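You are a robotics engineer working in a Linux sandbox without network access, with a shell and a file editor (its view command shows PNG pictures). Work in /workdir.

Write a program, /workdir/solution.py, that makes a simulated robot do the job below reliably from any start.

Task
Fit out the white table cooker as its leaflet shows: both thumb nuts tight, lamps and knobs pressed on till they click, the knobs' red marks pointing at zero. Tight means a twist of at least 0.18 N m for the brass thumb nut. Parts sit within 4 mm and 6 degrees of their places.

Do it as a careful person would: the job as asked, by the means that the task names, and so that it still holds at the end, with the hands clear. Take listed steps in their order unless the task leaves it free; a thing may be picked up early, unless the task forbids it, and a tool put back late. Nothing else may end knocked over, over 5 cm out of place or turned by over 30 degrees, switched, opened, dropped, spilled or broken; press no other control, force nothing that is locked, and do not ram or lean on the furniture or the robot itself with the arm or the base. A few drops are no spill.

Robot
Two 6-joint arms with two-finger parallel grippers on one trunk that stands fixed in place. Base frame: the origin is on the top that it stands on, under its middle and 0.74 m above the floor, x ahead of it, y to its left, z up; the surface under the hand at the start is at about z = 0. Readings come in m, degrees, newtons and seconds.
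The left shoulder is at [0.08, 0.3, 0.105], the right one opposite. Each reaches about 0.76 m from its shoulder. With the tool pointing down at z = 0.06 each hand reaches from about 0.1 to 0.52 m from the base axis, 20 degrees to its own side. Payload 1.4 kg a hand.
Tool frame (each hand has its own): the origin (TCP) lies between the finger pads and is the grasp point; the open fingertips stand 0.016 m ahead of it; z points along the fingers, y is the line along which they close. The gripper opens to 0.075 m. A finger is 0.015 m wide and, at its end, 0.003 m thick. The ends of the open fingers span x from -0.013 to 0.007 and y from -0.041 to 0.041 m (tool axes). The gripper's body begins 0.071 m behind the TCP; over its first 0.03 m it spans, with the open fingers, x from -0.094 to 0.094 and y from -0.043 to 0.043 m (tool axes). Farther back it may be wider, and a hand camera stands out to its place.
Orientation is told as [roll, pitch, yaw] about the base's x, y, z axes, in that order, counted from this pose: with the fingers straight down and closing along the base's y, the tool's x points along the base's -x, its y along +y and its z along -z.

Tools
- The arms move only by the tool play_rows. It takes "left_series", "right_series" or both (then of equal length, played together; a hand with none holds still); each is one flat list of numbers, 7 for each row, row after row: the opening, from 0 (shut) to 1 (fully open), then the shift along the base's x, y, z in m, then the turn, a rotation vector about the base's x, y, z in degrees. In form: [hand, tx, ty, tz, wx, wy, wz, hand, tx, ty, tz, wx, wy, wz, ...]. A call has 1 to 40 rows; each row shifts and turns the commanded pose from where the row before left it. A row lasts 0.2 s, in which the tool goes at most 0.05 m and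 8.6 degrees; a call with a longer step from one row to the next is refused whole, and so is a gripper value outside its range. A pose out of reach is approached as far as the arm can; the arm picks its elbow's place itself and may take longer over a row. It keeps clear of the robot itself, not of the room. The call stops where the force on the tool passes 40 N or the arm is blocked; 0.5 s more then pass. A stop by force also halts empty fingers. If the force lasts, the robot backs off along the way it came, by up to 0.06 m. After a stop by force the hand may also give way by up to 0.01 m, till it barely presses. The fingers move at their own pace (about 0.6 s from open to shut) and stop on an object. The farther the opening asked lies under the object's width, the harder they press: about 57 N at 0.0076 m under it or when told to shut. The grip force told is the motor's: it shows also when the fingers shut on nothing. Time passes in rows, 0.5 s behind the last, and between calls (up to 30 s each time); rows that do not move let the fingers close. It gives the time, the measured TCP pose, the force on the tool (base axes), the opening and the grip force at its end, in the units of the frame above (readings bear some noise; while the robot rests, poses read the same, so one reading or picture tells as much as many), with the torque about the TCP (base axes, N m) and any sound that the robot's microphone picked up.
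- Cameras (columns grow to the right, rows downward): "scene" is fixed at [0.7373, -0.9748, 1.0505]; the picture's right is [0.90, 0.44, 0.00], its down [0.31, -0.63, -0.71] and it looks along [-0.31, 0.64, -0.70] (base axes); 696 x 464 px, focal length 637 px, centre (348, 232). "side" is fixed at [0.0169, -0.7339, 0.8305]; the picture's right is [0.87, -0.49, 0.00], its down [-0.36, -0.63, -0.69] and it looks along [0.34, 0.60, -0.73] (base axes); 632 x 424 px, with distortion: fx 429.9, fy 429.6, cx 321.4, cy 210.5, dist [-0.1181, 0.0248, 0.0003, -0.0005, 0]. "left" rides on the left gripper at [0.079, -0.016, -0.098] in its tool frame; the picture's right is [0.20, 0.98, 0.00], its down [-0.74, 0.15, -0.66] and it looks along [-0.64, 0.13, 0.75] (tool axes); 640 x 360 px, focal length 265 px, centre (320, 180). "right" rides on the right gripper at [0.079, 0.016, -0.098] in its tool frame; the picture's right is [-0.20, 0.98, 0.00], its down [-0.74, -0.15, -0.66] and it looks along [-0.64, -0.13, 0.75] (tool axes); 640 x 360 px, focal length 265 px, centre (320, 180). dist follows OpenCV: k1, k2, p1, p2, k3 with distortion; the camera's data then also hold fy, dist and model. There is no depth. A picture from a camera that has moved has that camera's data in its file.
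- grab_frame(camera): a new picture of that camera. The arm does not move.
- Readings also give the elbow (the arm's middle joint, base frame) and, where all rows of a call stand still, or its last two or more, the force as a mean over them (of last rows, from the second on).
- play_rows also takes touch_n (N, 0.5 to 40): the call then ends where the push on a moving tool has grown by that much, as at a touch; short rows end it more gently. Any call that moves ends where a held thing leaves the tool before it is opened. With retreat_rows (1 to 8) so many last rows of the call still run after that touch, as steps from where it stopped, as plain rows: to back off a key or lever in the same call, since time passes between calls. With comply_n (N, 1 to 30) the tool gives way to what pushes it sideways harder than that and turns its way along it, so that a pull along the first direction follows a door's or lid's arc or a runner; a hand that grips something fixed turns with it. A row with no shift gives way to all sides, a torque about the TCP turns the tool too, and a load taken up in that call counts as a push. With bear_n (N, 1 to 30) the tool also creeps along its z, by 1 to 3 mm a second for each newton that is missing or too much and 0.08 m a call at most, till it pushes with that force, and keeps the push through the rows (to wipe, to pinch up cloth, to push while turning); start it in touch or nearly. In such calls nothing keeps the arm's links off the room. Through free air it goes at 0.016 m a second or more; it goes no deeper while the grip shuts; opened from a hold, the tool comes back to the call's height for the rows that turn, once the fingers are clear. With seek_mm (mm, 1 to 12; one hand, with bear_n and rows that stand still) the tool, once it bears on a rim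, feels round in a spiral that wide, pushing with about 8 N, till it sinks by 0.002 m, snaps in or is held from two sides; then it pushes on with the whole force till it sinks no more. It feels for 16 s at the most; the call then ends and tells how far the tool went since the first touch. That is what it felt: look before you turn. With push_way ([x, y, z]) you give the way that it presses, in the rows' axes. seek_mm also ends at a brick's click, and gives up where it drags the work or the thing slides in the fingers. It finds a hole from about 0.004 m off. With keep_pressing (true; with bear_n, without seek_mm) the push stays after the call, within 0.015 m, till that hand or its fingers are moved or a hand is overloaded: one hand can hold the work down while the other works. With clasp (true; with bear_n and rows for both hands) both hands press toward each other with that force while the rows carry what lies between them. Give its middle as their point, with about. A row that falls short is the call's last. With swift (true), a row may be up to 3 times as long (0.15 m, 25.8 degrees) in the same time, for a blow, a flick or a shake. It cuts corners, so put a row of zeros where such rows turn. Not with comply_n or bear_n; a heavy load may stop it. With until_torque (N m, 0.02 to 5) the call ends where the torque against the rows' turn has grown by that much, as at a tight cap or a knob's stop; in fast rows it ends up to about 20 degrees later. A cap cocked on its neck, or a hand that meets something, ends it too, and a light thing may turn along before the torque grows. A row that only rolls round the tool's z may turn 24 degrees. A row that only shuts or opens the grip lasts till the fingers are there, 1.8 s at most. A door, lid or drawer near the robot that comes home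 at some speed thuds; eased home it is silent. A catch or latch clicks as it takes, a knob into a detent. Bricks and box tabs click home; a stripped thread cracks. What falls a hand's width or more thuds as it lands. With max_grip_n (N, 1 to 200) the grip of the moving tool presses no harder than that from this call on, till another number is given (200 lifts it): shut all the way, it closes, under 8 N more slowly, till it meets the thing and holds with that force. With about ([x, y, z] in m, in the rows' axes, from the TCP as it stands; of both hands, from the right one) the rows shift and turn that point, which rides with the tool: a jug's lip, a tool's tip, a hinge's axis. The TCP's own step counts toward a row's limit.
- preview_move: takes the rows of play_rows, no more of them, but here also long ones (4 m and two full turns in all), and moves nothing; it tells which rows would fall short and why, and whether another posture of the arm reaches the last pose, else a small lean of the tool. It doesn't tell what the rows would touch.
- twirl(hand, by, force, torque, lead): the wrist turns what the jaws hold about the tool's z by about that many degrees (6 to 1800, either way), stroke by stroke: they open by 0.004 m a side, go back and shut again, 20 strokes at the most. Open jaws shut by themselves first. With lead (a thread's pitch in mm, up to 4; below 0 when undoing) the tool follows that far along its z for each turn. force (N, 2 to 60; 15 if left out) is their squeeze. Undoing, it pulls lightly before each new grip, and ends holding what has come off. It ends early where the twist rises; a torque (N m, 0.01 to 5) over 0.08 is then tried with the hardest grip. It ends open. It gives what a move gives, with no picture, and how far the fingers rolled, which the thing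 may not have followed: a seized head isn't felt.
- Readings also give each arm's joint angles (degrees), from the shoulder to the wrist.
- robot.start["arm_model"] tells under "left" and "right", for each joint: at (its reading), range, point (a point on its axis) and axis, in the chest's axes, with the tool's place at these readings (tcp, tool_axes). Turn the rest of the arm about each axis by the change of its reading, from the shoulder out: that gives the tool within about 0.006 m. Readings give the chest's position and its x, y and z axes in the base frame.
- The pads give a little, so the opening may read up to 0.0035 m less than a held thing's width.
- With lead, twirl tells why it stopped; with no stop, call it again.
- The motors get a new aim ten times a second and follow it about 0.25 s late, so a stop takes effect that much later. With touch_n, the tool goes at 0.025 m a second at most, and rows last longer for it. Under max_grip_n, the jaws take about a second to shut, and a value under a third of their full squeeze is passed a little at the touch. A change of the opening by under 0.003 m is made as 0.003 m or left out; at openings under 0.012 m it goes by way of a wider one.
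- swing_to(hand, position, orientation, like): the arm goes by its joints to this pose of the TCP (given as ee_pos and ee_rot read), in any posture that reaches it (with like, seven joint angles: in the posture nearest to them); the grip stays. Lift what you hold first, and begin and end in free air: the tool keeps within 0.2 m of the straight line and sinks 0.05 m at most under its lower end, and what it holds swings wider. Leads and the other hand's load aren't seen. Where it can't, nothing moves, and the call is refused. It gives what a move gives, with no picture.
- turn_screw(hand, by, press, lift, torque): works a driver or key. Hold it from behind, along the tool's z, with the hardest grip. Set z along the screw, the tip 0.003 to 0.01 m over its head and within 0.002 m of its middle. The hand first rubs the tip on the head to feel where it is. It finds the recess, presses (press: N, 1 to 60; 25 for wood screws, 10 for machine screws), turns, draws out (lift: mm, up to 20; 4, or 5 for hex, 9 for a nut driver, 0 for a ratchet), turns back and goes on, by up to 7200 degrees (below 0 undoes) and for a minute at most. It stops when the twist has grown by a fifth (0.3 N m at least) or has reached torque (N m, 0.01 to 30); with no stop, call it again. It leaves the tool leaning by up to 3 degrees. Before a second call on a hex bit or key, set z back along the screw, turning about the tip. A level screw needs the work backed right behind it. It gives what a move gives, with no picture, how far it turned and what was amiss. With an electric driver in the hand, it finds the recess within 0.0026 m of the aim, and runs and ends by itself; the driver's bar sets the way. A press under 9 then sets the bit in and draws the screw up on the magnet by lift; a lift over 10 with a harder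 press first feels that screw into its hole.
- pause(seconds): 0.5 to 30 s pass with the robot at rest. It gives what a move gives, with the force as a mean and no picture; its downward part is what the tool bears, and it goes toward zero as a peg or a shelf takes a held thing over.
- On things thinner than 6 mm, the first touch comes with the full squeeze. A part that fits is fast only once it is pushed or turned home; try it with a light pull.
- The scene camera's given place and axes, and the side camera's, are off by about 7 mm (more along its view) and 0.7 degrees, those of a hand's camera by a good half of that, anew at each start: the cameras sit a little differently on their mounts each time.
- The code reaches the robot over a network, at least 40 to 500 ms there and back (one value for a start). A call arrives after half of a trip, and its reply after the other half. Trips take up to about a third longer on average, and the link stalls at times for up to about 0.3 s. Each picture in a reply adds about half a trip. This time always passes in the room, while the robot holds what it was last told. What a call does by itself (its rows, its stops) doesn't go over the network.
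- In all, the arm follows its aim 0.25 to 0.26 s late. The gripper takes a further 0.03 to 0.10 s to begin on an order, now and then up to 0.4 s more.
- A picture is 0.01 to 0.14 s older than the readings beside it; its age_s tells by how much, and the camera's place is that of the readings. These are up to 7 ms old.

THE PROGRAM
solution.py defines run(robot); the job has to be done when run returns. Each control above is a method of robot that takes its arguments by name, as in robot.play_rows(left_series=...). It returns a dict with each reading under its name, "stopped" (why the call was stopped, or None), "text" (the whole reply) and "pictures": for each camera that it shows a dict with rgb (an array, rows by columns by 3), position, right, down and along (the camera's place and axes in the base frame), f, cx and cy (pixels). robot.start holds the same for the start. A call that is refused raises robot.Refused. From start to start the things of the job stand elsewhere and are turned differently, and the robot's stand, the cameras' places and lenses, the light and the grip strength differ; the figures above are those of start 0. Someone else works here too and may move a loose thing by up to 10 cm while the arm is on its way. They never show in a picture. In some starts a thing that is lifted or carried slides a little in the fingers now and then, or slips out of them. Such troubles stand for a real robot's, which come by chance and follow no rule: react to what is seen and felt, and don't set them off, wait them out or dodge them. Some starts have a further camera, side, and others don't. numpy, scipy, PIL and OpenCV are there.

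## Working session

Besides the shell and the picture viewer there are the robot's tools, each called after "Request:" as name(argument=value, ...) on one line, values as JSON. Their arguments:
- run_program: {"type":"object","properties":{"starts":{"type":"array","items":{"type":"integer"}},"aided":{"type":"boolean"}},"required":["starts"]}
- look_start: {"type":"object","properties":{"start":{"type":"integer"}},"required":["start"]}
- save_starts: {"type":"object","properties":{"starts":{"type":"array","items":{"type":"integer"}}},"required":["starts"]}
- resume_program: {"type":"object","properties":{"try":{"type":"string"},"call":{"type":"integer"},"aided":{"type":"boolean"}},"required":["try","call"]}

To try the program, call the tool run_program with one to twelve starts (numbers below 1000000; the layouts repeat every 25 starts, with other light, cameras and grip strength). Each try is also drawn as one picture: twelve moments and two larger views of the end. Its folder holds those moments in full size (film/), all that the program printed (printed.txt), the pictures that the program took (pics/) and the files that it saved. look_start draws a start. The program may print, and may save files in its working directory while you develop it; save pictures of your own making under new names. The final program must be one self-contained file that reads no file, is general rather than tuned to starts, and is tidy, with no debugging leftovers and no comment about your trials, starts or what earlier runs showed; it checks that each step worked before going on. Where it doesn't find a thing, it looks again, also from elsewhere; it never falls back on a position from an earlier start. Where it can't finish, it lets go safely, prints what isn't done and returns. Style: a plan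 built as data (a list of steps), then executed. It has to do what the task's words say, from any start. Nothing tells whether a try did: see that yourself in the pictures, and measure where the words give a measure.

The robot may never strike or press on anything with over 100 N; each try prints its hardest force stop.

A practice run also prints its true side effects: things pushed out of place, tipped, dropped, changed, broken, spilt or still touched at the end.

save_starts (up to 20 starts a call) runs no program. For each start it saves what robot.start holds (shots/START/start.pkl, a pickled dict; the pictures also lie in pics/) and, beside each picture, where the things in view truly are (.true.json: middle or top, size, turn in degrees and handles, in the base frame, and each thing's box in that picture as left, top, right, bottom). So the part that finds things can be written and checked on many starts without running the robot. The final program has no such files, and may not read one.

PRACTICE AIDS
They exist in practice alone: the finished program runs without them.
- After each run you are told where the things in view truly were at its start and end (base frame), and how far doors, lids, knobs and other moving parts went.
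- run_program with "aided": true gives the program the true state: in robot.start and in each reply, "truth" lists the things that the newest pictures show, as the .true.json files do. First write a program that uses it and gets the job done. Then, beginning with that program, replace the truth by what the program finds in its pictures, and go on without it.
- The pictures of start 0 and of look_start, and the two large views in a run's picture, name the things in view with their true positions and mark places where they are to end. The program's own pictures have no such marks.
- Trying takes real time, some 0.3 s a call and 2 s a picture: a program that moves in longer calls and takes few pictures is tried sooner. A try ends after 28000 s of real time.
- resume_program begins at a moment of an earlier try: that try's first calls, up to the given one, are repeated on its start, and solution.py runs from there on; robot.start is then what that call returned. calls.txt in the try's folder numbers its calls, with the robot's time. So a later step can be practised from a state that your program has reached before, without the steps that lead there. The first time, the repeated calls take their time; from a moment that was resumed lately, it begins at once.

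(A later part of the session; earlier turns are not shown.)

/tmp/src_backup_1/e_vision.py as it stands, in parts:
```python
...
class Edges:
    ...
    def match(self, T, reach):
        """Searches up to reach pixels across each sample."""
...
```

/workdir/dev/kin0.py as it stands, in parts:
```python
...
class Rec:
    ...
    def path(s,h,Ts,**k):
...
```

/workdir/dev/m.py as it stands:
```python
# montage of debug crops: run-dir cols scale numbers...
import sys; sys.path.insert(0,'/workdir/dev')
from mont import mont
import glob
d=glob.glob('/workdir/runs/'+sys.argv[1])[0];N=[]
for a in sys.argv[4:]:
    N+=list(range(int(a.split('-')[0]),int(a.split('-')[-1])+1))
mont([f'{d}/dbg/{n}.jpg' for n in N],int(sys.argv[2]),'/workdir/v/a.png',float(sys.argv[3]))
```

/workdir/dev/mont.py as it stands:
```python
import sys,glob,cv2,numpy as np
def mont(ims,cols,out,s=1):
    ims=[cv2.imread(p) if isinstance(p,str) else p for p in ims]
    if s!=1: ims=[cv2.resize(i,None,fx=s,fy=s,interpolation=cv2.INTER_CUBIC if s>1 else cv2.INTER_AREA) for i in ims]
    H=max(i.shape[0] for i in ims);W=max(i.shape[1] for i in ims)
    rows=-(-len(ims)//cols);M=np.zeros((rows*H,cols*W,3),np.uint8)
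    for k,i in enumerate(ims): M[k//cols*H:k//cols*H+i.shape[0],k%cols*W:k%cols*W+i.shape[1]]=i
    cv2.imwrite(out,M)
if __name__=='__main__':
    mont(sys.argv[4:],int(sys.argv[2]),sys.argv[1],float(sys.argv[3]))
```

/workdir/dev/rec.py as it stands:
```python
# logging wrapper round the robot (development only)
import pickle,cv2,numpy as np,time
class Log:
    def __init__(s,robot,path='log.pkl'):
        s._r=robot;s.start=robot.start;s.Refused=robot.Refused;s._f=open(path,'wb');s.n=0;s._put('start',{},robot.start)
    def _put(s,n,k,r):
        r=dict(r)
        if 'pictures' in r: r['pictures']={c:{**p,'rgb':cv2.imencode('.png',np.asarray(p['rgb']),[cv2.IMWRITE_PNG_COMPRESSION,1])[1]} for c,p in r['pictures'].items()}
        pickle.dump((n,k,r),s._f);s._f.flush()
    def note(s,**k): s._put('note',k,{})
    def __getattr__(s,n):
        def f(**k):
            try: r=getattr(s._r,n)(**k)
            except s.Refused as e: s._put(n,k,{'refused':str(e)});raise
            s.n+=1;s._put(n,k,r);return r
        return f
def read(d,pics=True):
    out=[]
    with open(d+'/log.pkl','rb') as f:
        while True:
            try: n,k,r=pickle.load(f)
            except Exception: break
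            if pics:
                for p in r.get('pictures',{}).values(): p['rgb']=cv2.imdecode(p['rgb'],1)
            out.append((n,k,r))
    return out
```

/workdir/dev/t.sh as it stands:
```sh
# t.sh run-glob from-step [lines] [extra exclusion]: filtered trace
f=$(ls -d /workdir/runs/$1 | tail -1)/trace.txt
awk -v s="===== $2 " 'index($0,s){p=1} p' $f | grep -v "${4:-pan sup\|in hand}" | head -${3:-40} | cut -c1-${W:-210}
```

```bash
cd /workdir; cat > dev/txt.py <<'E'
import sys,re,glob; sys.path.insert(0,'/workdir/dev')
from rec import read
import collections
for d in sorted(glob.glob('/workdir/runs/'+sys.argv[1])):
    L=read(d,False);C=collections.defaultdict(list)
    for i,(n,k,r) in enumerate(L):
        for line in r.get('text','').split('\n'):
            if not re.match(r'(t|left_|right_|chest)',line) or line.startswith('the'): C[n+': '+line[:150]].append(i)
    print(d[-11:]);[print('   ',v[:8],len(v),k) for k,v in C.items() if 'grab_frame' not in k and 'start' not in k]
E
python3 dev/txt.py '013_start[56][7]'; python3 dev/txt.py '013_start6[19]'; python3 dev/txt.py '013_start51'
```

```text
013_start57
    [2, 35, 108, 420] 4 play_rows: right joints allow a turn about the tool's z of: [120.0, -120.0]
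    [4, 66, 88, 120] 4 play_rows: left joints allow a turn about the tool's z of: [120.0, -120.0]
    [5] 1 play_rows: right joints allow a turn about the tool's z of: [130.0, -110.0]
    [7, 9] 2 play_rows: right joints allow a turn about the tool's z of: [240.0, 0.0]
    [11] 1 play_rows: right joints allow a turn about the tool's z of: [30.0, -10.0]
    [13] 1 play_rows: right joints allow a turn about the tool's z of: [70.0, -40.0]
    [15] 1 play_rows: right joints allow a turn about the tool's z of: [50.0, -210.0]
    [17, 19, 192, 194, 195, 196, 197, 198] 56 play_rows: right joints allow a turn about the tool's z of: [10.0, -230.0]
    [21] 1 play_rows: right joints allow a turn about the tool's z of: [0.0, -240.0]
    [23] 1 play_rows: right joints allow a turn about the tool's z of: [50.0, -200.0]
    [25, 106] 2 play_rows: right joints allow a turn about the tool's z of: [80.0, -160.0]
    [27] 1 play_rows: right joints allow a turn about the tool's z of: [80.0, -150.0]
    [29] 1 play_rows: right joints allow a turn about the tool's z of: [230.0, -20.0]
    [31] 1 play_rows: right joints allow a turn about the tool's z of: [240.0, -10.0]
    [33] 1 play_rows: right joints allow a turn about the tool's z of: [250.0, 0.0]
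    [36] 1 play_rows: left joints allow a turn about the tool's z of: [20.0, -230.0]
    [38] 1 play_rows: left joints allow a turn about the tool's z of: [0.0, -80.0]
    [40] 1 play_rows: left joints allow a turn about the tool's z of: [50.0, -180.0]
    [42] 1 play_rows: left joints allow a turn about the tool's z of: [70.0, -170.0]
    [44] 1 play_rows: left joints allow a turn about the tool's z of: [170.0, -70.0]
    [46] 1 play_rows: left joints allow a turn about the tool's z of: [210.0, -30.0]
    [48] 1 play_rows: left joints allow a turn about the tool's z of: [230.0, 0.0]
    [50] 1 play_rows: left joints allow a turn about the tool's z of: [250.0, 0.0]
    [52] 1 play_rows: left joints allow a turn about the tool's z of: [240.0, -10.0]
    [54] 1 play_rows: left joints allow a turn about the tool's z of: [20.0, -10.0]
    [56] 1 play_rows: left joints allow a turn about the tool's z of: [200.0, -40.0]
    [58, 71] 2 play_rows: left joints allow a turn about the tool's z of: [110.0, -140.0]
    [60] 1 play_rows: left joints allow a turn about the tool's z of: [50.0, -200.0]
    [62] 1 play_rows: left joints allow a turn about the tool's z of: [40.0, -210.0]
    [64] 1 play_rows: left joints allow a turn about the tool's z of: [0.0, -240.0]
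    [67] 1 play_rows: left joints allow a turn about the tool's z of: [30.0, -140.0]
    [69, 70] 2 play_rows: left joints allow a turn about the tool's z of: [20.0, -140.0]
    [73, 75, 77, 78, 80, 82, 83, 84] 10 play_rows: left joints allow a turn about the tool's z of: [60.0, -180.0]
    [85] 1 play_rows: left joints allow a turn about the tool's z of: [60.0, -170.0]
    [89, 91, 92, 93, 95, 97, 99, 100] 12 play_rows: right joints allow a turn about the tool's z of: [180.0, -60.0]
    [102, 262] 2 play_rows: right joints allow a turn about the tool's z of: [50.0, 0.0]
    [104, 333, 335, 336, 337, 338, 339, 340] 18 play_rows: right joints allow a turn about the tool's z of: [110.0, -130.0]
    [109, 111, 112, 113] 4 play_rows: left joints allow a turn about the tool's z of: [150.0, -90.0]
    [115, 116, 117, 118] 4 play_rows: left joints allow a turn about the tool's z of: [10.0, -230.0]
    [121, 123, 124, 125, 126, 127] 6 play_rows: right joints allow a turn about the tool's z of: [60.0, -170.0]
    [129] 1 play_rows: right joints allow a turn about the tool's z of: [50.0, -180.0]
    [131] 1 play_rows: right joints allow a turn about the tool's z of: [60.0, -180.0]
    [133] 1 twirl: fingers rolled: 360.0
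    [133, 139] 2 twirl: strokes: 3
    [135] 1 twirl: fingers rolled: 720.0
    [135] 1 twirl: strokes: 5
    [137] 1 twirl: fingers rolled: 940.0
    [137] 1 twirl: strokes: 6
    [139] 1 twirl: fingers rolled: 278.0
    [139] 1 twirl: stopped: the grip shut on nothing
    [141, 143, 145, 147] 4 twirl: fingers rolled: 0.0
    [141, 143, 145, 147] 4 twirl: strokes: 0
    [141, 143, 145, 147] 4 twirl: stopped: the jaws are shut, and hold nothing
    [149, 150, 152] 3 play_rows: right joints allow a turn about the tool's z of: [150.0, -80.0]
    [157, 159, 161, 397, 402, 407, 409, 411] 8 play_rows: right joints allow a turn about the tool's z of: [170.0, -60.0]
    [162] 1 play_rows: right joints allow a turn about the tool's z of: [200.0, -30.0]
    [164, 165, 166] 3 play_rows: right joints allow a turn about the tool's z of: [210.0, -30.0]
    [168, 256] 2 play_rows: right joints allow a turn about the tool's z of: [60.0, -10.0]
    [170, 172, 258] 3 play_rows: right joints allow a turn about the tool's z of: [230.0, 0.0]
    [173, 174, 175, 176, 177, 178, 180, 182] 29 play_rows: right joints allow a turn about the tool's z of: [230.0, -10.0]
    [180] 1 play_rows: the right tool went since the first touch: [0.0, 0.0003, 0.0001]
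    [187] 1 play_rows: right joints allow a turn about the tool's z of: [90.0, -10.0]
    [187, 188, 190, 192, 194, 195, 196, 197] 17 play_rows: stops so far: 1
    [187, 209, 231, 287, 309] 5 play_rows: stopped in row 3 (right hand): the arm was blocked (hand on something outside); the commanded pose is now the measured one
    [188, 288] 2 play_rows: right joints allow a turn about the tool's z of: [40.0, -10.0]
    [189] 1 swing_to: stops so far: 1
    [190, 234, 290, 418] 4 play_rows: right joints allow a turn about the tool's z of: [10.0, -60.0]
    [202] 1 play_rows: the right tool went since the first touch: [-0.0002, 0.0001, 0.0002]
    [209, 210, 212, 214, 216, 217, 218, 219] 17 play_rows: stops so far: 2
    [210, 312] 2 play_rows: right joints allow a turn about the tool's z of: [10.0, -50.0]
    [211] 1 swing_to: stops so far: 2
    [212] 1 play_rows: right joints allow a turn about the tool's z of: [40.0, -30.0]
    [214, 216, 217, 218, 219, 220, 221, 222] 15 play_rows: right joints allow a turn about the tool's z of: [40.0, -200.0]
    [224] 1 play_rows: the right tool went since the first touch: [0.0001, 0.0005, 0.0001]
    [231, 232, 234, 236, 238, 239, 240, 241] 17 play_rows: stops so far: 3
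    [232] 1 play_rows: right joints allow a turn about the tool's z of: [40.0, -40.0]
    [233] 1 swing_to: stops so far: 3
    [246] 1 play_rows: the right tool went since the first touch: [-0.0003, 0.0002, -0.0001]
    [253, 254, 256, 258, 260, 262, 264, 266] 23 play_rows: stops so far: 4
    [253, 350, 372, 394] 4 play_rows: stopped in row 3 (right hand): the arm was blocked; the commanded pose is now the measured one
    [254] 1 play_rows: right joints allow a turn about the tool's z of: [10.0, -90.0]
    [255, 263, 269] 3 swing_to: stops so far: 4
    [260, 409] 2 play_rows: the right tool went since the first touch: [0.0001, 0.0004, 0.0]
    [266] 1 play_rows: the right tool went since the first touch: [0.0001, 0.0006, -0.0001]
    [268] 1 play_rows: right joints allow a turn about the tool's z of: [60.0, 0.0]
    [280] 1 play_rows: the right tool went since the first touch: [-0.0002, -0.0002, 0.0001]
    [287] 1 play_rows: right joints allow a turn about the tool's z of: [80.0, -10.0]
    [287, 288, 290, 292, 294, 295, 296, 297] 17 play_rows: stops so far: 5
    [289] 1 swing_to: stops so far: 5
    [302] 1 play_rows: the right tool went since the first touch: [0.0, 0.0, 0.0003]
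    [309, 310, 312, 314, 316, 318, 319, 320] 13 play_rows: stops so far: 6
    [310] 1 play_rows: right joints allow a turn about the tool's z of: [10.0, -70.0]
    [311, 327] 2 swing_to: stops so far: 6
    [316] 1 play_rows: the right tool went since the first touch: [0.0005, 0.0032, -0.0146]
    [316] 1 play_rows: stopped in row 2 (right hand): it sank and bears again, or is held from two sides; the commanded pose is now the measured one
    [326] 1 play_rows: right hand out of reach, approached as far as the arm can: row 5 (row 5: joint 4 at its end (1 is at the shoulder); short by 0.005 m and 2.0 degrees)
    [326, 329] 2 play_rows: right joints allow a turn about the tool's z of: [0.0, 0.0]
    [328] 1 play_rows: right joints allow a turn about the tool's z of: [10.0, -20.0]
    [328, 329, 331, 333, 335, 336, 337, 338] 17 play_rows: stops so far: 7, the hardest at 40 N
    [328] 1 play_rows: stopped in row 3 (right hand): the force on the tool passed its limit at 40 N (the readings are from after the stop); the commanded pose is now the me
    [330] 1 swing_to: stops so far: 7, the hardest at 40 N
    [331, 355, 357, 358, 359, 360, 361, 362] 17 play_rows: right joints allow a turn about the tool's z of: [110.0, -120.0]
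    [343] 1 play_rows: the right tool went since the first touch: [-0.0004, 0.0, -0.0001]
    [350, 351, 353, 355, 357, 358, 359, 360] 17 play_rows: stops so far: 8, the hardest at 40 N
    [352] 1 swing_to: stops so far: 8, the hardest at 40 N
    [365] 1 play_rows: the right tool went since the first touch: [-0.0005, 0.0001, -0.0001]
    [372, 373, 375, 377, 379, 380, 381, 382] 17 play_rows: stops so far: 9, the hardest at 40 N
    [374] 1 swing_to: stops so far: 9, the hardest at 40 N
    [375] 1 play_rows: right joints allow a turn about the tool's z of: [150.0, -90.0]
    [377, 379, 380, 381, 382, 383, 384, 385] 16 play_rows: right joints allow a turn about the tool's z of: [140.0, -90.0]
    [387] 1 play_rows: the right tool went since the first touch: [-0.0001, 0.0005, 0.0]
    [394, 395, 397, 399, 401, 402, 403, 404] 18 play_rows: stops so far: 10, the hardest at 40 N
    [396] 1 swing_to: stops so far: 10, the hardest at 40 N
    [399, 401, 403, 404, 405, 406, 412, 413] 12 play_rows: right joints allow a turn about the tool's z of: [170.0, -70.0]
    [417, 418, 420] 3 play_rows: stops so far: 11, the hardest at 40 N
    [417] 1 play_rows: stopped in row 1 (right hand): the arm was blocked; the commanded pose is now the measured one
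    [419] 1 swing_to: stops so far: 11, the hardest at 40 N
013_start67
    [2, 35, 86, 121, 122, 379] 6 play_rows: right joints allow a turn about the tool's z of: [120.0, -120.0]
    [4, 66, 98] 3 play_rows: left joints allow a turn about the tool's z of: [120.0, -120.0]
    [5] 1 play_rows: right joints allow a turn about the tool's z of: [130.0, -110.0]
    [7, 67] 2 play_rows: right joints allow a turn about the tool's z of: [240.0, 0.0]
    [9] 1 play_rows: right joints allow a turn about the tool's z of: [240.0, -10.0]
    [11] 1 play_rows: right joints allow a turn about the tool's z of: [10.0, -10.0]
    [13] 1 play_rows: right joints allow a turn about the tool's z of: [60.0, -180.0]
    [15] 1 play_rows: right joints allow a turn about the tool's z of: [40.0, -220.0]
    [17, 23, 131, 133, 134, 135] 6 play_rows: right joints allow a turn about the tool's z of: [20.0, -220.0]
    [19] 1 play_rows: right joints allow a turn about the tool's z of: [0.0, -230.0]
    [21] 1 play_rows: right joints allow a turn about the tool's z of: [0.0, -240.0]
    [25] 1 play_rows: right joints allow a turn about the tool's z of: [50.0, -190.0]
    [27] 1 play_rows: right joints allow a turn about the tool's z of: [110.0, -140.0]
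    [29] 1 play_rows: right joints allow a turn about the tool's z of: [190.0, -80.0]
    [31] 1 play_rows: right joints allow a turn about the tool's z of: [220.0, -20.0]
    [33, 340, 341, 350, 351, 352, 353, 361] 17 play_rows: right joints allow a turn about the tool's z of: [230.0, -10.0]
    [36] 1 play_rows: left joints allow a turn about the tool's z of: [20.0, -230.0]
    [38] 1 play_rows: left joints allow a turn about the tool's z of: [0.0, -30.0]
    [40] 1 play_rows: left joints allow a turn about the tool's z of: [50.0, -180.0]
    [42] 1 play_rows: left joints allow a turn about the tool's z of: [70.0, -170.0]
    [44] 1 play_rows: left joints allow a turn about the tool's z of: [160.0, -70.0]
    [46, 54] 2 play_rows: left joints allow a turn about the tool's z of: [220.0, -30.0]
    [48] 1 play_rows: left joints allow a turn about the tool's z of: [230.0, 0.0]
    [50] 1 play_rows: left joints allow a turn about the tool's z of: [250.0, 0.0]
    [52] 1 play_rows: left joints allow a turn about the tool's z of: [240.0, 0.0]
    [56] 1 play_rows: left joints allow a turn about the tool's z of: [120.0, -140.0]
    [58] 1 play_rows: left joints allow a turn about the tool's z of: [50.0, -200.0]
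    [60, 62, 64] 3 play_rows: left joints allow a turn about the tool's z of: [10.0, -230.0]
    [69] 1 play_rows: right joints allow a turn about the tool's z of: [80.0, -160.0]
    [71] 1 play_rows: right joints allow a turn about the tool's z of: [60.0, -200.0]
    [73, 75, 76, 77] 4 play_rows: right joints allow a turn about the tool's z of: [150.0, -100.0]
    [79, 81, 83, 84] 4 play_rows: right joints allow a turn about the tool's z of: [180.0, -60.0]
    [87, 89, 90, 91] 4 play_rows: left joints allow a turn about the tool's z of: [100.0, -140.0]
    [93, 94, 95, 96] 4 play_rows: left joints allow a turn about the tool's z of: [210.0, -20.0]
    [99, 101, 102, 103, 104, 105, 106, 107] 8 play_rows: right joints allow a turn about the tool's z of: [70.0, -170.0]
    [109, 111] 2 play_rows: right joints allow a turn about the tool's z of: [100.0, -140.0]
    [113] 1 twirl: fingers rolled: 360.0
    [113] 1 twirl: strokes: 3
    [115] 1 twirl: fingers rolled: 720.0
    [115, 119] 2 twirl: strokes: 6
    [117] 1 twirl: fingers rolled: 631.0
    [117] 1 twirl: strokes: 7
    [119] 1 twirl: fingers rolled: 659.0
    [119] 1 twirl: stopped: the twist at the wrist rose to the torque asked for
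    [125] 1 play_rows: right joints allow a turn about the tool's z of: [90.0, -150.0]
    [127, 161, 163, 164, 165, 166, 167, 168] 73 play_rows: right joints allow a turn about the tool's z of: [200.0, -30.0]
    [129] 1 play_rows: right joints allow a turn about the tool's z of: [230.0, 0.0]
    [137, 138, 139, 140] 4 play_rows: right joints allow a turn about the tool's z of: [150.0, -90.0]
    [142, 144, 145, 146] 4 play_rows: right joints allow a turn about the tool's z of: [160.0, -90.0]
    [148] 1 play_rows: right joints allow a turn about the tool's z of: [50.0, -30.0]
    [150, 152, 153, 154, 155, 156, 157, 158] 8 play_rows: right joints allow a turn about the tool's z of: [210.0, -30.0]
    [160, 171, 182, 193, 204, 215, 237, 248] 8 play_rows: right joints allow a turn about the tool's z of: [40.0, -30.0]
    [226] 1 play_rows: right joints allow a turn about the tool's z of: [30.0, -30.0]
    [259, 261, 263, 264, 265, 266, 267, 268] 74 play_rows: right joints allow a turn about the tool's z of: [220.0, -10.0]
    [268, 269, 271, 273, 275, 276, 277, 278] 9 play_rows: stops so far: 1
    [268, 280, 292, 304, 316, 328, 340, 352] 10 play_rows: stopped in row 3 (right hand): the arm was blocked; the commanded pose is now the measured one
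    [270] 1 swing_to: stops so far: 1
< truncated lines 177-326 >
... 99, 101, 109, 111] 18 play_rows: right joints allow a turn about the tool's z of: [180.0, -60.0]
    [95] 1 play_rows: the right tool went since the first touch: [0.0003, 0.0012, -0.0002]
    [101] 1 play_rows: the right tool went since the first touch: [-0.0009, -0.0015, -0.0003]
    [103, 105, 107, 113, 223, 228] 6 play_rows: right joints allow a turn about the tool's z of: [170.0, -60.0]
    [107] 1 play_rows: the right tool went since the first touch: [-0.0002, 0.0, 0.0006]
    [113] 1 play_rows: the right tool went since the first touch: [-0.0027, 0.0016, 0.0004]
    [119] 1 play_rows: the right tool went since the first touch: [-0.0003, 0.0002, 0.0003]
    [127] 1 play_rows: the right tool went since the first touch: [0.0016, -0.0003, -0.0064]
    [127] 1 play_rows: stopped in row 2 (right hand): it sank and bears again, or is held from two sides; the commanded pose is now the measured one
    [135, 137, 138, 139] 4 play_rows: left joints allow a turn about the tool's z of: [190.0, -40.0]
    [145] 1 play_rows: the left tool went since the first touch: [-0.0001, 0.0002, 0.0002]
    [151] 1 play_rows: the left tool went since the first touch: [-0.0011, -0.0008, 0.0001]
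    [157] 1 play_rows: the left tool went since the first touch: [-0.0013, -0.0005, 0.0001]
    [163] 1 play_rows: the left tool went since the first touch: [0.0001, -0.001, 0.0004]
    [169] 1 play_rows: the left tool went since the first touch: [-0.0007, 0.0014, -0.0008]
    [177] 1 play_rows: the left tool went since the first touch: [-0.0005, 0.0, -0.0008]
    [183] 1 play_rows: the left tool went since the first touch: [-0.0004, 0.0001, 0.0003]
    [189] 1 play_rows: the left tool went since the first touch: [0.0, -0.0016, -0.0012]
    [195] 1 play_rows: the left tool went since the first touch: [-0.0002, -0.0006, 0.0005]
    [201] 1 play_rows: the left tool went since the first touch: [0.0008, 0.0019, 0.0002]
    [209] 1 play_rows: the left tool went since the first touch: [-0.001, 0.0027, -0.0071]
    [209, 321] 2 play_rows: stopped in row 2 (left hand): it sank and bears again, or is held from two sides; the commanded pose is now the measured one
    [217, 221] 2 play_rows: right joints allow a turn about the tool's z of: [140.0, -110.0]
    [219] 1 play_rows: right joints allow a turn about the tool's z of: [130.0, -20.0]
    [220] 1 play_rows: right joints allow a turn about the tool's z of: [130.0, -30.0]
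    [321] 1 play_rows: the left tool went since the first touch: [-0.0011, 0.0031, -0.0171]
    [347, 349, 350, 352] 4 play_rows: left joints allow a turn about the tool's z of: [60.0, -170.0]
    [347] 1 play_rows: the left tool went since the first touch: [-0.0003, -0.0001, 0.0002]
    [355] 1 play_rows: right joints allow a turn about the tool's z of: [110.0, -130.0]
    [357] 1 play_rows: right joints allow a turn about the tool's z of: [80.0, 0.0]
    [359] 1 play_rows: right joints allow a turn about the tool's z of: [240.0, 0.0]
    [362, 364, 365, 366] 4 play_rows: left joints allow a turn about the tool's z of: [40.0, -200.0]
    [368, 370, 372, 373, 374, 375, 376, 377] 108 play_rows: left joints allow a turn about the tool's z of: [110.0, -130.0]
    [375] 1 play_rows: heard: snap
    [377, 378, 380, 382, 384, 385, 386, 387] 9 play_rows: stops so far: 1
    [377, 389, 401, 413, 425, 437, 449, 461] 12 play_rows: stopped in row 3 (left hand): the arm was blocked; the commanded pose is now the measured one
    [379] 1 swing_to: stops so far: 1
    [389, 390, 392, 394, 396, 397, 398, 399] 9 play_rows: stops so far: 2
    [391] 1 swing_to: stops so far: 2
    [401, 402, 404, 406, 408, 409, 410, 411] 9 play_rows: stops so far: 3
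    [403] 1 swing_to: stops so far: 3
    [413, 414, 416, 418, 420, 421, 422, 423] 9 play_rows: stops so far: 4
    [415] 1 swing_to: stops so far: 4
    [425, 426, 428, 430, 432, 433, 434, 435] 9 play_rows: stops so far: 5
    [427] 1 swing_to: stops so far: 5
    [437, 438, 440, 442, 444, 445, 446, 447] 9 play_rows: stops so far: 6
    [439] 1 swing_to: stops so far: 6
    [449, 450, 452, 454, 456, 457, 458, 459] 9 play_rows: stops so far: 7
    [451] 1 swing_to: stops so far: 7
    [461, 462, 464, 466, 468, 469, 470, 471] 9 play_rows: stops so far: 8
    [463] 1 swing_to: stops so far: 8
    [473, 474, 476, 478, 480, 481, 482, 483] 9 play_rows: stops so far: 9
    [475] 1 swing_to: stops so far: 9
    [485, 486, 488, 490, 492, 493, 494, 495] 9 play_rows: stops so far: 10
    [487] 1 swing_to: stops so far: 10
    [497, 498, 500, 502, 504, 505, 506, 507] 9 play_rows: stops so far: 11
    [499] 1 swing_to: stops so far: 11
    [509, 510, 512] 3 play_rows: stops so far: 12
    [511] 1 swing_to: stops so far: 12
013_start51
    [2, 35, 156, 830] 4 play_rows: right joints allow a turn about the tool's z of: [120.0, -120.0]
    [4, 66, 94, 726] 4 play_rows: left joints allow a turn about the tool's z of: [120.0, -120.0]
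    [5, 131, 133, 134, 135, 136, 137, 138] 8 play_rows: right joints allow a turn about the tool's z of: [130.0, -110.0]
    [7] 1 play_rows: right joints allow a turn about the tool's z of: [230.0, -20.0]
    [9] 1 play_rows: right joints allow a turn about the tool's z of: [160.0, -90.0]
    [11] 1 play_rows: right joints allow a turn about the tool's z of: [60.0, -170.0]
    [13] 1 play_rows: right joints allow a turn about the tool's z of: [20.0, -230.0]
    [15, 21, 23] 3 play_rows: right joints allow a turn about the tool's z of: [10.0, -230.0]
    [17] 1 play_rows: right joints allow a turn about the tool's z of: [0.0, -230.0]
    [19] 1 play_rows: right joints allow a turn about the tool's z of: [0.0, -80.0]
    [25] 1 play_rows: right joints allow a turn about the tool's z of: [40.0, -200.0]
    [27, 29] 2 play_rows: right joints allow a turn about the tool's z of: [220.0, -30.0]
    [31, 97, 98, 764, 765, 776, 777, 783] 25 play_rows: right joints allow a turn about the tool's z of: [220.0, -20.0]
    [33, 139] 2 play_rows: right joints allow a turn about the tool's z of: [230.0, 0.0]
    [36, 40] 2 play_rows: left joints allow a turn about the tool's z of: [20.0, -230.0]
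    [38] 1 play_rows: left joints allow a turn about the tool's z of: [0.0, -230.0]
    [42] 1 play_rows: left joints allow a turn about the tool's z of: [160.0, -90.0]
    [44, 721, 722, 723, 724] 5 play_rows: left joints allow a turn about the tool's z of: [150.0, -90.0]
    [46] 1 play_rows: left joints allow a turn about the tool's z of: [220.0, -40.0]
    [48] 1 play_rows: left joints allow a turn about the tool's z of: [240.0, -20.0]
    [50, 52, 248, 249, 250, 251, 255, 257] 78 play_rows: left joints allow a turn about the tool's z of: [230.0, -10.0]
    [54] 1 play_rows: left joints allow a turn about the tool's z of: [210.0, -40.0]
    [56] 1 play_rows: left joints allow a turn about the tool's z of: [80.0, -180.0]
    [58, 157] 2 play_rows: left joints allow a turn about the tool's z of: [50.0, -190.0]
    [60, 501, 503, 504, 505, 506, 507, 508] 33 play_rows: left joints allow a turn about the tool's z of: [30.0, -210.0]
    [62, 83, 85, 86, 87] 5 play_rows: left joints allow a turn about the tool's z of: [20.0, -220.0]
    [64] 1 play_rows: left joints allow a turn about the tool's z of: [10.0, -50.0]
    [67, 69, 70, 71] 4 play_rows: left joints allow a turn about the tool's z of: [100.0, -150.0]
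    [73, 75, 77, 78, 80, 81, 633, 634] 10 play_rows: left joints allow a turn about the tool's z of: [50.0, -180.0]
    [89, 90, 91, 92] 4 play_rows: left joints allow a turn about the tool's z of: [190.0, -50.0]
    [95, 99, 767, 769, 779, 781] 6 play_rows: right joints allow a turn about the tool's z of: [60.0, -20.0]
    [101] 1 play_rows: right joints allow a turn about the tool's z of: [40.0, -10.0]
    [103, 733] 2 play_rows: right joints allow a turn about the tool's z of: [230.0, -10.0]
    [105] 1 twirl: fingers rolled: 360.0
    [105] 1 twirl: strokes: 3
    [107] 1 twirl: fingers rolled: 380.0
    [107] 1 twirl: strokes: 8
    [109] 1 twirl: fingers rolled: 210.0
    [109] 1 twirl: strokes: 7
    [111, 113, 115, 117, 119] 5 twirl: fingers rolled: 0.0
    [111, 113, 115, 117, 119] 5 twirl: strokes: 0
    [111, 113, 115, 117, 119] 5 twirl: stopped: the arm has no room for the strokes
    [121] 1 play_rows: right joints allow a turn about the tool's z of: [30.0, -30.0]
    [122] 1 play_rows: right hand out of reach, approached as far as the arm can: row 3 (row 3: joint 4 at its end (1 is at the shoulder); short by 0.007 m and 0.0 degrees)
    [122] 1 play_rows: right joints allow a turn about the tool's z of: [30.0, 0.0]
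    [125, 143] 2 play_rows: right joints allow a turn about the tool's z of: [20.0, -220.0]
    [127, 141] 2 play_rows: right joints allow a turn about the tool's z of: [180.0, -60.0]
    [129] 1 play_rows: right joints allow a turn about the tool's z of: [90.0, -10.0]
    [145, 147, 148, 149, 737] 5 play_rows: right joints allow a turn about the tool's z of: [150.0, -90.0]
    [151, 152, 153, 154] 4 play_rows: right joints allow a turn about the tool's z of: [160.0, -80.0]
    [159, 160, 161, 162, 163, 638, 639, 640] 10 play_rows: left joints allow a turn about the tool's z of: [60.0, -180.0]
    [165, 167, 169, 170, 171, 172, 173, 174] 9 play_rows: left joints allow a turn about the tool's z of: [220.0, -20.0]
    [177, 188, 199, 332, 343, 354, 365, 376] 9 play_rows: left joints allow a turn about the tool's z of: [20.0, -10.0]
    [178, 180, 181, 182, 183, 186, 189, 191] 20 play_rows: left joints allow a turn about the tool's z of: [50.0, -10.0]
    [184, 185, 207, 276, 333, 335, 336, 344] 19 play_rows: left joints allow a turn about the tool's z of: [60.0, -10.0]
    [192, 194, 211, 213, 215, 222, 224, 225] 16 play_rows: left joints allow a turn about the tool's z of: [40.0, -10.0]
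    [210, 221] 2 play_rows: left joints allow a turn about the tool's z of: [0.0, -10.0]
    [214, 216, 217, 218, 219, 230, 288, 299] 12 play_rows: left joints allow a turn about the tool's z of: [30.0, -10.0]
    [232] 1 play_rows: left joints allow a turn about the tool's z of: [40.0, 0.0]
    [233, 235, 241] 3 play_rows: left joints allow a turn about the tool's z of: [70.0, 0.0]
    [236, 237, 238, 239] 4 play_rows: left joints allow a turn about the tool's z of: [80.0, 0.0]
    [240] 1 play_rows: left joints allow a turn about the tool's z of: [90.0, 0.0]
    [244, 246, 247, 274, 293, 304, 314, 322] 13 play_rows: left joints allow a turn about the tool's z of: [90.0, -10.0]
    [252, 289, 291, 292, 297, 300, 302, 303] 25 play_rows: left joints allow a turn about the tool's z of: [80.0, -10.0]
    [266, 268, 269, 294, 319] 5 play_rows: left joints allow a turn about the tool's z of: [100.0, -10.0]
    [337, 338, 341, 348, 349, 350, 352, 358] 24 play_rows: left joints allow a turn about the tool's z of: [70.0, -10.0]
    [400, 402, 403, 404, 405, 406, 407, 408] 22 play_rows: left joints allow a turn about the tool's z of: [220.0, -10.0]
    [487] 1 play_rows: left joints allow a turn about the tool's z of: [50.0, 0.0]
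    [488, 490, 491, 492, 493, 494, 495, 496] 8 play_rows: left joints allow a turn about the tool's z of: [240.0, 0.0]
    [498] 1 play_rows: left joints allow a turn about the tool's z of: [30.0, -30.0]
    [499] 1 play_rows: left joints allow a turn about the tool's z of: [30.0, -50.0]
    [511, 522, 533, 544, 555, 566, 577] 7 play_rows: left joints allow a turn about the tool's z of: [30.0, -40.0]
    [545, 547, 548, 549, 550, 551, 552, 553] 35 play_rows: left joints allow a turn about the tool's z of: [30.0, -200.0]
    [588] 1 play_rows: left joints allow a turn about the tool's z of: [40.0, -70.0]
    [592, 593, 594, 595, 596, 600, 602, 603] 29 play_rows: left joints allow a turn about the tool's z of: [40.0, -200.0]
    [599] 1 play_rows: left joints allow a turn about the tool's z of: [40.0, -60.0]
    [610] 1 play_rows: left joints allow a turn about the tool's z of: [40.0, -80.0]
    [622] 1 play_rows: left joints allow a turn about the tool's z of: [40.0, -50.0]
    [644, 645, 647, 648, 649, 650, 651, 652] 21 play_rows: left joints allow a turn about the tool's z of: [70.0, -170.0]
    [663, 670, 675, 678, 680, 681, 686] 7 play_rows: left joints allow a turn about the tool's z of: [70.0, -160.0]
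    [671, 672, 673, 674, 682, 683, 684, 685] 9 play_rows: left joints allow a turn about the tool's z of: [80.0, -160.0]
    [689, 691, 692, 697] 4 play_rows: left joints allow a turn about the tool's z of: [80.0, -150.0]
    [693, 694, 695, 696, 699, 700, 702, 703] 16 play_rows: left joints allow a turn about the tool's z of: [90.0, -150.0]
    [705, 706, 716, 717] 4 play_rows: left joints allow a turn about the tool's z of: [90.0, -140.0]
    [707, 718] 2 play_rows: left joints allow a turn about the tool's z of: [100.0, -140.0]
    [727, 739, 751] 3 play_rows: right joints allow a turn about the tool's z of: [50.0, -190.0]
    [729] 1 play_rows: right joints allow a turn about the tool's z of: [170.0, -70.0]
    [731] 1 play_rows: right joints allow a turn about the tool's z of: [50.0, -40.0]
    [735] 1 play_rows: right joints allow a turn about the tool's z of: [10.0, -60.0]
    [741] 1 play_rows: right joints allow a turn about the tool's z of: [30.0, -210.0]
    [743] 1 play_rows: right joints allow a turn about the tool's z of: [0.0, -20.0]
    [745, 753, 754, 755] 4 play_rows: right joints allow a turn about the tool's z of: [60.0, -180.0]
    [747] 1 play_rows: right joints allow a turn about the tool's z of: [110.0, -130.0]
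    [749] 1 play_rows: right joints allow a turn about the tool's z of: [10.0, -40.0]
    [757] 1 play_rows: right joints allow a turn about the tool's z of: [50.0, -20.0]
    [759, 761, 762, 774, 797] 5 play_rows: right joints allow a turn about the tool's z of: [70.0, -20.0]
    [763, 766, 771, 773, 778] 5 play_rows: right joints allow a turn about the tool's z of: [80.0, -20.0]
    [766, 767, 769, 771, 773, 774, 775, 776] 9 play_rows: stops so far: 1
    [766, 778] 2 play_rows: stopped in row 3 (right hand): the arm was blocked; the commanded pose is now the measured one
    [768] 1 swing_to: stops so far: 1
    [775] 1 play_rows: right joints allow a turn about the tool's z of: [90.0, -20.0]
    [778, 779, 781, 783, 785, 786, 788, 789] 13 play_rows: stops so far: 2
    [780] 1 swing_to: stops so far: 2
    [785, 788, 803, 806, 809, 812, 815, 818] 11 play_rows: right joints allow a turn about the tool's z of: [60.0, -10.0]
    [794] 1 play_rows: heard: snap
    [796, 797, 799, 801, 803, 804, 806, 807] 23 play_rows: stops so far: 3
    [796] 1 play_rows: stopped in row 3 (right hand): the arm was blocked (hand on something outside); the commanded pose is now the measured one
    [798] 1 swing_to: stops so far: 3
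    [799] 1 play_rows: right joints allow a turn about the tool's z of: [70.0, -10.0]
    [799] 1 play_rows: heard: pop
    [801] 1 play_rows: right joints allow a turn about the tool's z of: [220.0, -10.0]
```

```bash
cd /workdir
cat > dev/txt.py <<'E'
import sys,re,glob; sys.path.insert(0,'/workdir/dev')
from rec import read
for d in sorted(glob.glob('/workdir/runs/'+sys.argv[1])):
    L=read(d,False);o=[]
    for i,(n,k,r) in enumerate(L):
        for line in r.get('text','').split('\n'):
            if re.match(sys.argv[2] if len(sys.argv)>2 else 'heard',line): o.append('%d:%s'%(i,line[7:60]))
    print(d[-11:],' | '.join(o[:14]))
E
python3 dev/txt.py '013_*'; python3 - <<'E'
import sys; sys.path.insert(0,'/workdir/dev')
from rec import read
L=read('/workdir/runs/013_start69',False);print([k for k in L[375][2] if 'left' not in k and 'right' not in k],L[375][2].get('heard'))
E
for s in 51 52 53 56 57 58 61 62 65 67 69 73; do echo "$s: $(grep -h '===== \|TROUBLE' runs/013_start$s/trace.txt | sed 's/===== [0-9]* //; s/TROUBLE/!/; s/^ *//' | awk '{n=$1; $1=""; if($0!=p) printf "%s%s;", n, substr($0,1,48); else printf "+"; p=$0}' | cut -c1-700)"; done
```

```text
013_start51 794:snap | 799:pop
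013_start52 409:snap
013_start53 
013_start56 
013_start57 
013_start58 
013_start61 209:snap
013_start62 
013_start65 
013_start67 
013_start69 375:snap
013_start73 
['stopped', 'text', 't', 'chest position', 'chest axes', 'heard', 'pictures'] snap
51: 66 control panel;82 ! the control panel does not sit in its place;82 ! there is no room to take the control panel;++++++++++82 right thumb nut;123 orange lamp;138 ! the fingers did not shut on the orange lamp a;275 ! the orange lamp does not go into its place;++++744 ! the orange lamp was not where it had been;766 ! the right arm was stopped: stopped in row 3 (;+796 ! the right arm was stopped: stopped in row 3 (;829 ! the orange lamp does not go into its place;
52: 66 capacitor;87 terminal block;108 right regulator;121 left regulator;129 ! the fingers do not get down round the energy ;172 control panel;188 ! the control panel does not sit in its place;188 ! there is no room to take the control panel;++++++++++188 orange lamp;206 ! the orange lamp was not where it had been;++++329 ! there is no room to take the orange lamp;++++++329 left knob;355 ! the left arm was stopped: stopped in row 3 (l;+++++561 ! the knob does not go into its place;584 ! the left arm was stopped: stopped in row 1 (l;606 ! the left arm was stopped: stopped in row 3 (l;+++
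53: 67 spring 1;78 ! a pose is out of reach;98 spring 2;112 spring 3;130 right element;143 capacitor;176 ! the capacitor does not go into its place;+++++++++417 terminal block;462 ! the terminal block does not go into its place;+
56: 66 right regulator;85 left regulator;99 ! the fingers do not get down round the energy ;118 control panel;131 ! there is no room to put the control panel dow;+++++++++++
57: 66 control panel;79 ! the control panel does not sit in its place;87 ! the fingers do not get down round the control;101 ! the control panel does not sit in its place;107 ! there is no room to take the control panel;++++++++107 right thumb nut;151 orange lamp;161 ! the fingers do not get down round the orange ;187 ! the right arm was stopped: stopped in row 3 (;++253 ! the right arm was stopped: stopped in row 3 (;287 ! the right arm was stopped: stopped in row 3 (;+328 ! the right arm was stopped: stopped in row 3 (;350 ! the right arm was stopped: stopped in row 3 (;++417 ! the right arm was stopped: stopped in row 1 (;
58: 66 spring 1;79 spring 2;92 spring 3;105 right element;123 capacitor;137 ! the capacitor does not sit in its place;157 terminal block;221 ! the terminal block does not go into its place;+++++++++
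61: 68 right regulator;76 ! the energy regulator lay otherwise than it ha;115 left regulator;123 ! the fingers do not get down round the energy ;142 control panel;156 ! the control panel does not sit in its place;171 right knob;312 ! the knob does not go into its place;++557 ! the knob was not where it had been;578 ! the fingers do not get down round the knob;++++612 left knob;652 ! the left arm was stopped: stopped in row 1 (l;765 ! the knob does not go into its place;765 ! there is no room to put the knob down;+++++++++
62: 66 capacitor;92 ! the capacitor was not where it had been;101 ! the left arm was stopped: stopped in row 4 (l;150 ! the capacitor does not go into its place;+205 ! the capacitor does not sit in its place;233 terminal block;248 right regulator;267 left regulator;309 ! the energy regulator does not go into its pla;337 control panel;353 ! the control panel does not sit in its place;+394 orange lamp;433 ! the right arm was stopped: stopped in row 3 (;++++568 ! the right arm was stopped: stopped in row 3 (;590 ! the right arm was stopped: stopped in row 3 (;702 ! the orange lamp does not go into its place;746 ! the right arm was stopped: stopped in row 3 (;768 ! the right arm was stopped: stopped
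65: 66 spring 1;91 spring 2;106 spring 3;119 right element;132 capacitor;147 ! the fingers do not get down round the capacit;182 terminal block;
67: 66 control panel;85 right thumb nut;123 orange lamp;258 ! the orange lamp does not go into its place;268 ! the right arm was stopped: stopped in row 3 (;+++++++++
69: 68 right regulator;120 ! the energy regulator does not go into its pla;131 left regulator;170 ! the energy regulator does not go into its pla;+213 control panel;229 ! the control panel does not sit in its place;+++++++335 ! the fingers do not get down round the control;351 ! the control panel does not sit in its place;360 ! there is no room to take the control panel;+360 right knob;377 ! the left arm was stopped: stopped in row 3 (l;+++++++++++
73: 66 capacitor;100 terminal block;116 right regulator;129 left regulator;143 ! the fingers do not get down round the energy ;194 ! the energy regulator does not go into its pla;+++++++++
```

```bash
cd /workdir; sh dev/t.sh 013_start53 6 22 "pan sup\|WIGGLE"; echo; sh dev/t.sh 013_start58 7 18 "pan sup\|WIGGLE\|in hand"; echo; sh dev/t.sh 013_start73 9 26 "pan sup\|WIGGLE\|in hand"
```

```text
 143 ===== 6 capacitor
 143 plan capacitor ['-9.00 right', '1.49 left'] tilt 7
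 146 track capacitor sup 0.84/0.84 n 74 mean 4.9 moved [0.5 0.5 0.0 | 0.0 -0.1 1.7] #30
 147 grip off [0.7 -2.0 -1.3 | 0.0 0.1 -0.1]
 148 width 14.4 of 15.0 force 27 [1.2 0.0 1.8 | -0.2 0.0 -0.0]
 150 track capacitor sup 0.88/0.93 n 28 mean 3.1 moved [0.1 1.7 -0.0 | 2.5 -0.1 0.4] #31
 150 in hand [-1.7 -0.3 0.2 | 0.3 -2.5 -0.4]
 150 goal quality 0.77
 152 track capacitor sup 0.88/0.89 n 29 mean 2.1 moved [0.3 0.0 -0.5 | 2.2 -0.4 -0.2] #32
 152 in hand [0.0 0.3 0.5 | -0.5 2.2 0.3]
 153 stab 0 [-4.0 -2.8 4.0 | -0.2 -0.3 -0.6] [1.2, -2.6, 3.4]
 154 track capacitor sup 0.62/0.61 n 29 mean 2.0 moved [0.1 0.4 -0.3 | 1.8 -0.0 -0.0] #33
 154 in hand [0.4 0.1 0.2 | -0.1 1.8 0.0]
 154 seen [-3.7 -2.1 3.9 | 1.5 -0.3 -0.6] high 3.5 4.3 early 2
 155 stab 1 [-3.1 -1.9 3.9 | -0.7 -0.2 -0.2] [-0.1, 0.5, 1.2]
 156 track capacitor sup 0.60/0.58 n 29 mean 1.5 moved [0.0 -0.5 -0.3 | -0.4 0.0 0.1] #34
 156 in hand [-0.5 -0.0 0.4 | 0.0 -0.4 -0.1]
 156 seen [-3.2 -2.1 4.2 | -1.2 -0.1 0.0] high 3.9 4.5 early 2
 158 stab 2 [-2.3 0.6 4.0 | -0.1 0.2 -0.1] [0.6, -1.8, 7.3]
 159 track capacitor sup 0.73/0.74 n 30 mean 1.7 moved [-0.2 -0.5 -0.3 | -0.1 0.4 0.2] #35
 159 in hand [-0.4 -0.2 0.4 | 0.3 -0.1 -0.3]
 159 seen [-2.2 0.3 3.4 | -0.0 0.5 0.1] high 3.3 3.4 early 2

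 157 ===== 7 terminal block
 163 inspect terminal block (np.float64(0.6), '[-0.2 0.7 0.2 | -178.6 22.6 -0.0]', array([-1.,  0.,  0.])) ['#36', '#37', '#38']
 163 plan terminal block ['-9.00 right', '-9.00 left', '0.67 left'] tilt 0
 165 track terminal block sup 0.67/0.67 n 120 mean 3.7 moved [0.3 -0.0 0.0 | -0.0 0.1 0.9] #39
 166 grip off [0.3 -0.6 0.6 | 0.1 -0.0 -0.0]
 167 width 41.3 of 42.0 force 29 [0.0 -1.0 0.6 | 0.2 -0.0 -0.1]
 169 track terminal block sup 0.93/0.91 n 62 mean 1.1 moved [-0.2 0.2 0.2 | 0.5 1.5 -0.2] #40
 169 goal quality -9.0
 169 stopover 1.0 2.19 [0.155 0.399 0.018]
 174 track terminal block sup 0.78/0.77 n 154 mean 5.4 moved [0.3 -2.2 0.1 | -0.1 -0.1 0.1] #41
 174 plan terminal block ['-9.00 right', '0.69 left', '0.75 left'] tilt 30
 176 track terminal block sup 0.72/0.88 n 95 mean 6.0 moved [-0.6 0.8 0.1 | -0.0 0.0 0.2] #42
 177 grip off [-0.3 0.1 -1.0 | -0.0 0.1 -0.2]
 178 width 41.0 of 42.0 force 29 [-0.1 0.2 -0.1 | -0.1 0.2 -0.2]
 180 track terminal block sup 0.53/0.91 n 80 mean 5.9 moved [-0.2 -0.2 1.6 | -4.6 -2.2 -0.0] #43
 180 goal quality -9.0
 180 stopover 1.0 2.9999999783933164 [ 0.158  0.199 -0.   ]
 185 track terminal block sup 0.07/0.75 n 187 mean 1.0 moved [-6.8 -2.3 -0.1 | 0.0 0.0 -2.4] #44

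 129 ===== 9 left regulator
 135 inspect energy regulator (np.float64(0.66), '[-1.0 0.9 -0.1 | 1.1 0.8 -0.7]', array([ 0.084, -0.243,  0.966])) ['#24', '#25', '#26']
 135 plan energy regulator ['-9.00 right', '-9.00 left', '0.75 left'] tilt 5
 137 track energy regulator sup 0.78/0.53 n 260 mean 3.9 moved [0.7 -0.2 -0.2 | -0.2 0.0 0.5] #27
 138 grip off [1.8 -2.0 4.6 | 0.3 0.5 0.1]
 140 grip off [2.5 2.2 2.3 | 0.3 0.5 -0.3]
 142 grip off [-1.8 4.2 -2.9 | -0.1 -0.5 -0.3]
 143 TROUBLE the fingers do not get down round the energy regulator
 149 inspect energy regulator (np.float64(0.73), '[0.0 1.0 1.0 | 0.5 -0.2 0.1]', array([ 0.078, -0.241,  0.967])) ['#28', '#29', '#30']
 149 plan energy regulator ['-9.00 right', '-9.00 left', '0.75 left'] tilt 23
 151 track energy regulator sup 0.84/0.77 n 202 mean 4.8 moved [-0.4 0.2 0.0 | 0.0 -0.0 -0.3] #31
 152 grip off [0.2 1.0 2.4 | 0.3 0.1 0.2]
 154 grip off [-0.1 -0.4 1.6 | 0.6 -0.1 0.0]
 155 width 41.6 of 42.0 force 26 [-0.3 -1.3 0.3 | -0.0 0.1 -0.0]
 157 track energy regulator sup 0.82/0.83 n 157 mean 4.4 moved [-0.2 -0.5 -0.3 | -0.8 0.3 1.1] #32
 157 goal quality -9.0
 157 stopover 1.0 3.0 [0.354 0.294 0.008]
 162 track energy regulator sup 0.77/0.77 n 186 mean 4.9 moved [0.9 -0.4 0.3 | 0.1 0.0 0.0] #33
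 162 plan energy regulator ['-9.00 right', '1.37 left'] tilt 0
 164 track energy regulator sup 0.75/0.75 n 264 mean 3.3 moved [1.0 0.7 -0.0 | 0.4 -0.1 -0.0] #34
 165 grip off [-0.4 0.5 0.5 | -0.2 -0.0 -0.4]
 166 width 41.6 of 42.0 force 32 [-0.1 0.4 0.6 | -0.2 -0.0 -0.4]
 168 track energy regulator sup 0.82/0.82 n 183 mean 3.3 moved [0.1 -0.4 -0.4 | 0.9 -0.6 -0.0] #35
 168 goal quality 1.24
 170 track energy regulator sup 0.66/0.43 n 191 mean 1.6 moved [-0.2 -0.2 0.1 | -0.4 0.7 -0.1] #36
 171 stab 0 [-0.8 -0.2 4.2 | -0.0 0.0 0.2] [2.5, -0.4, 5.3]
```

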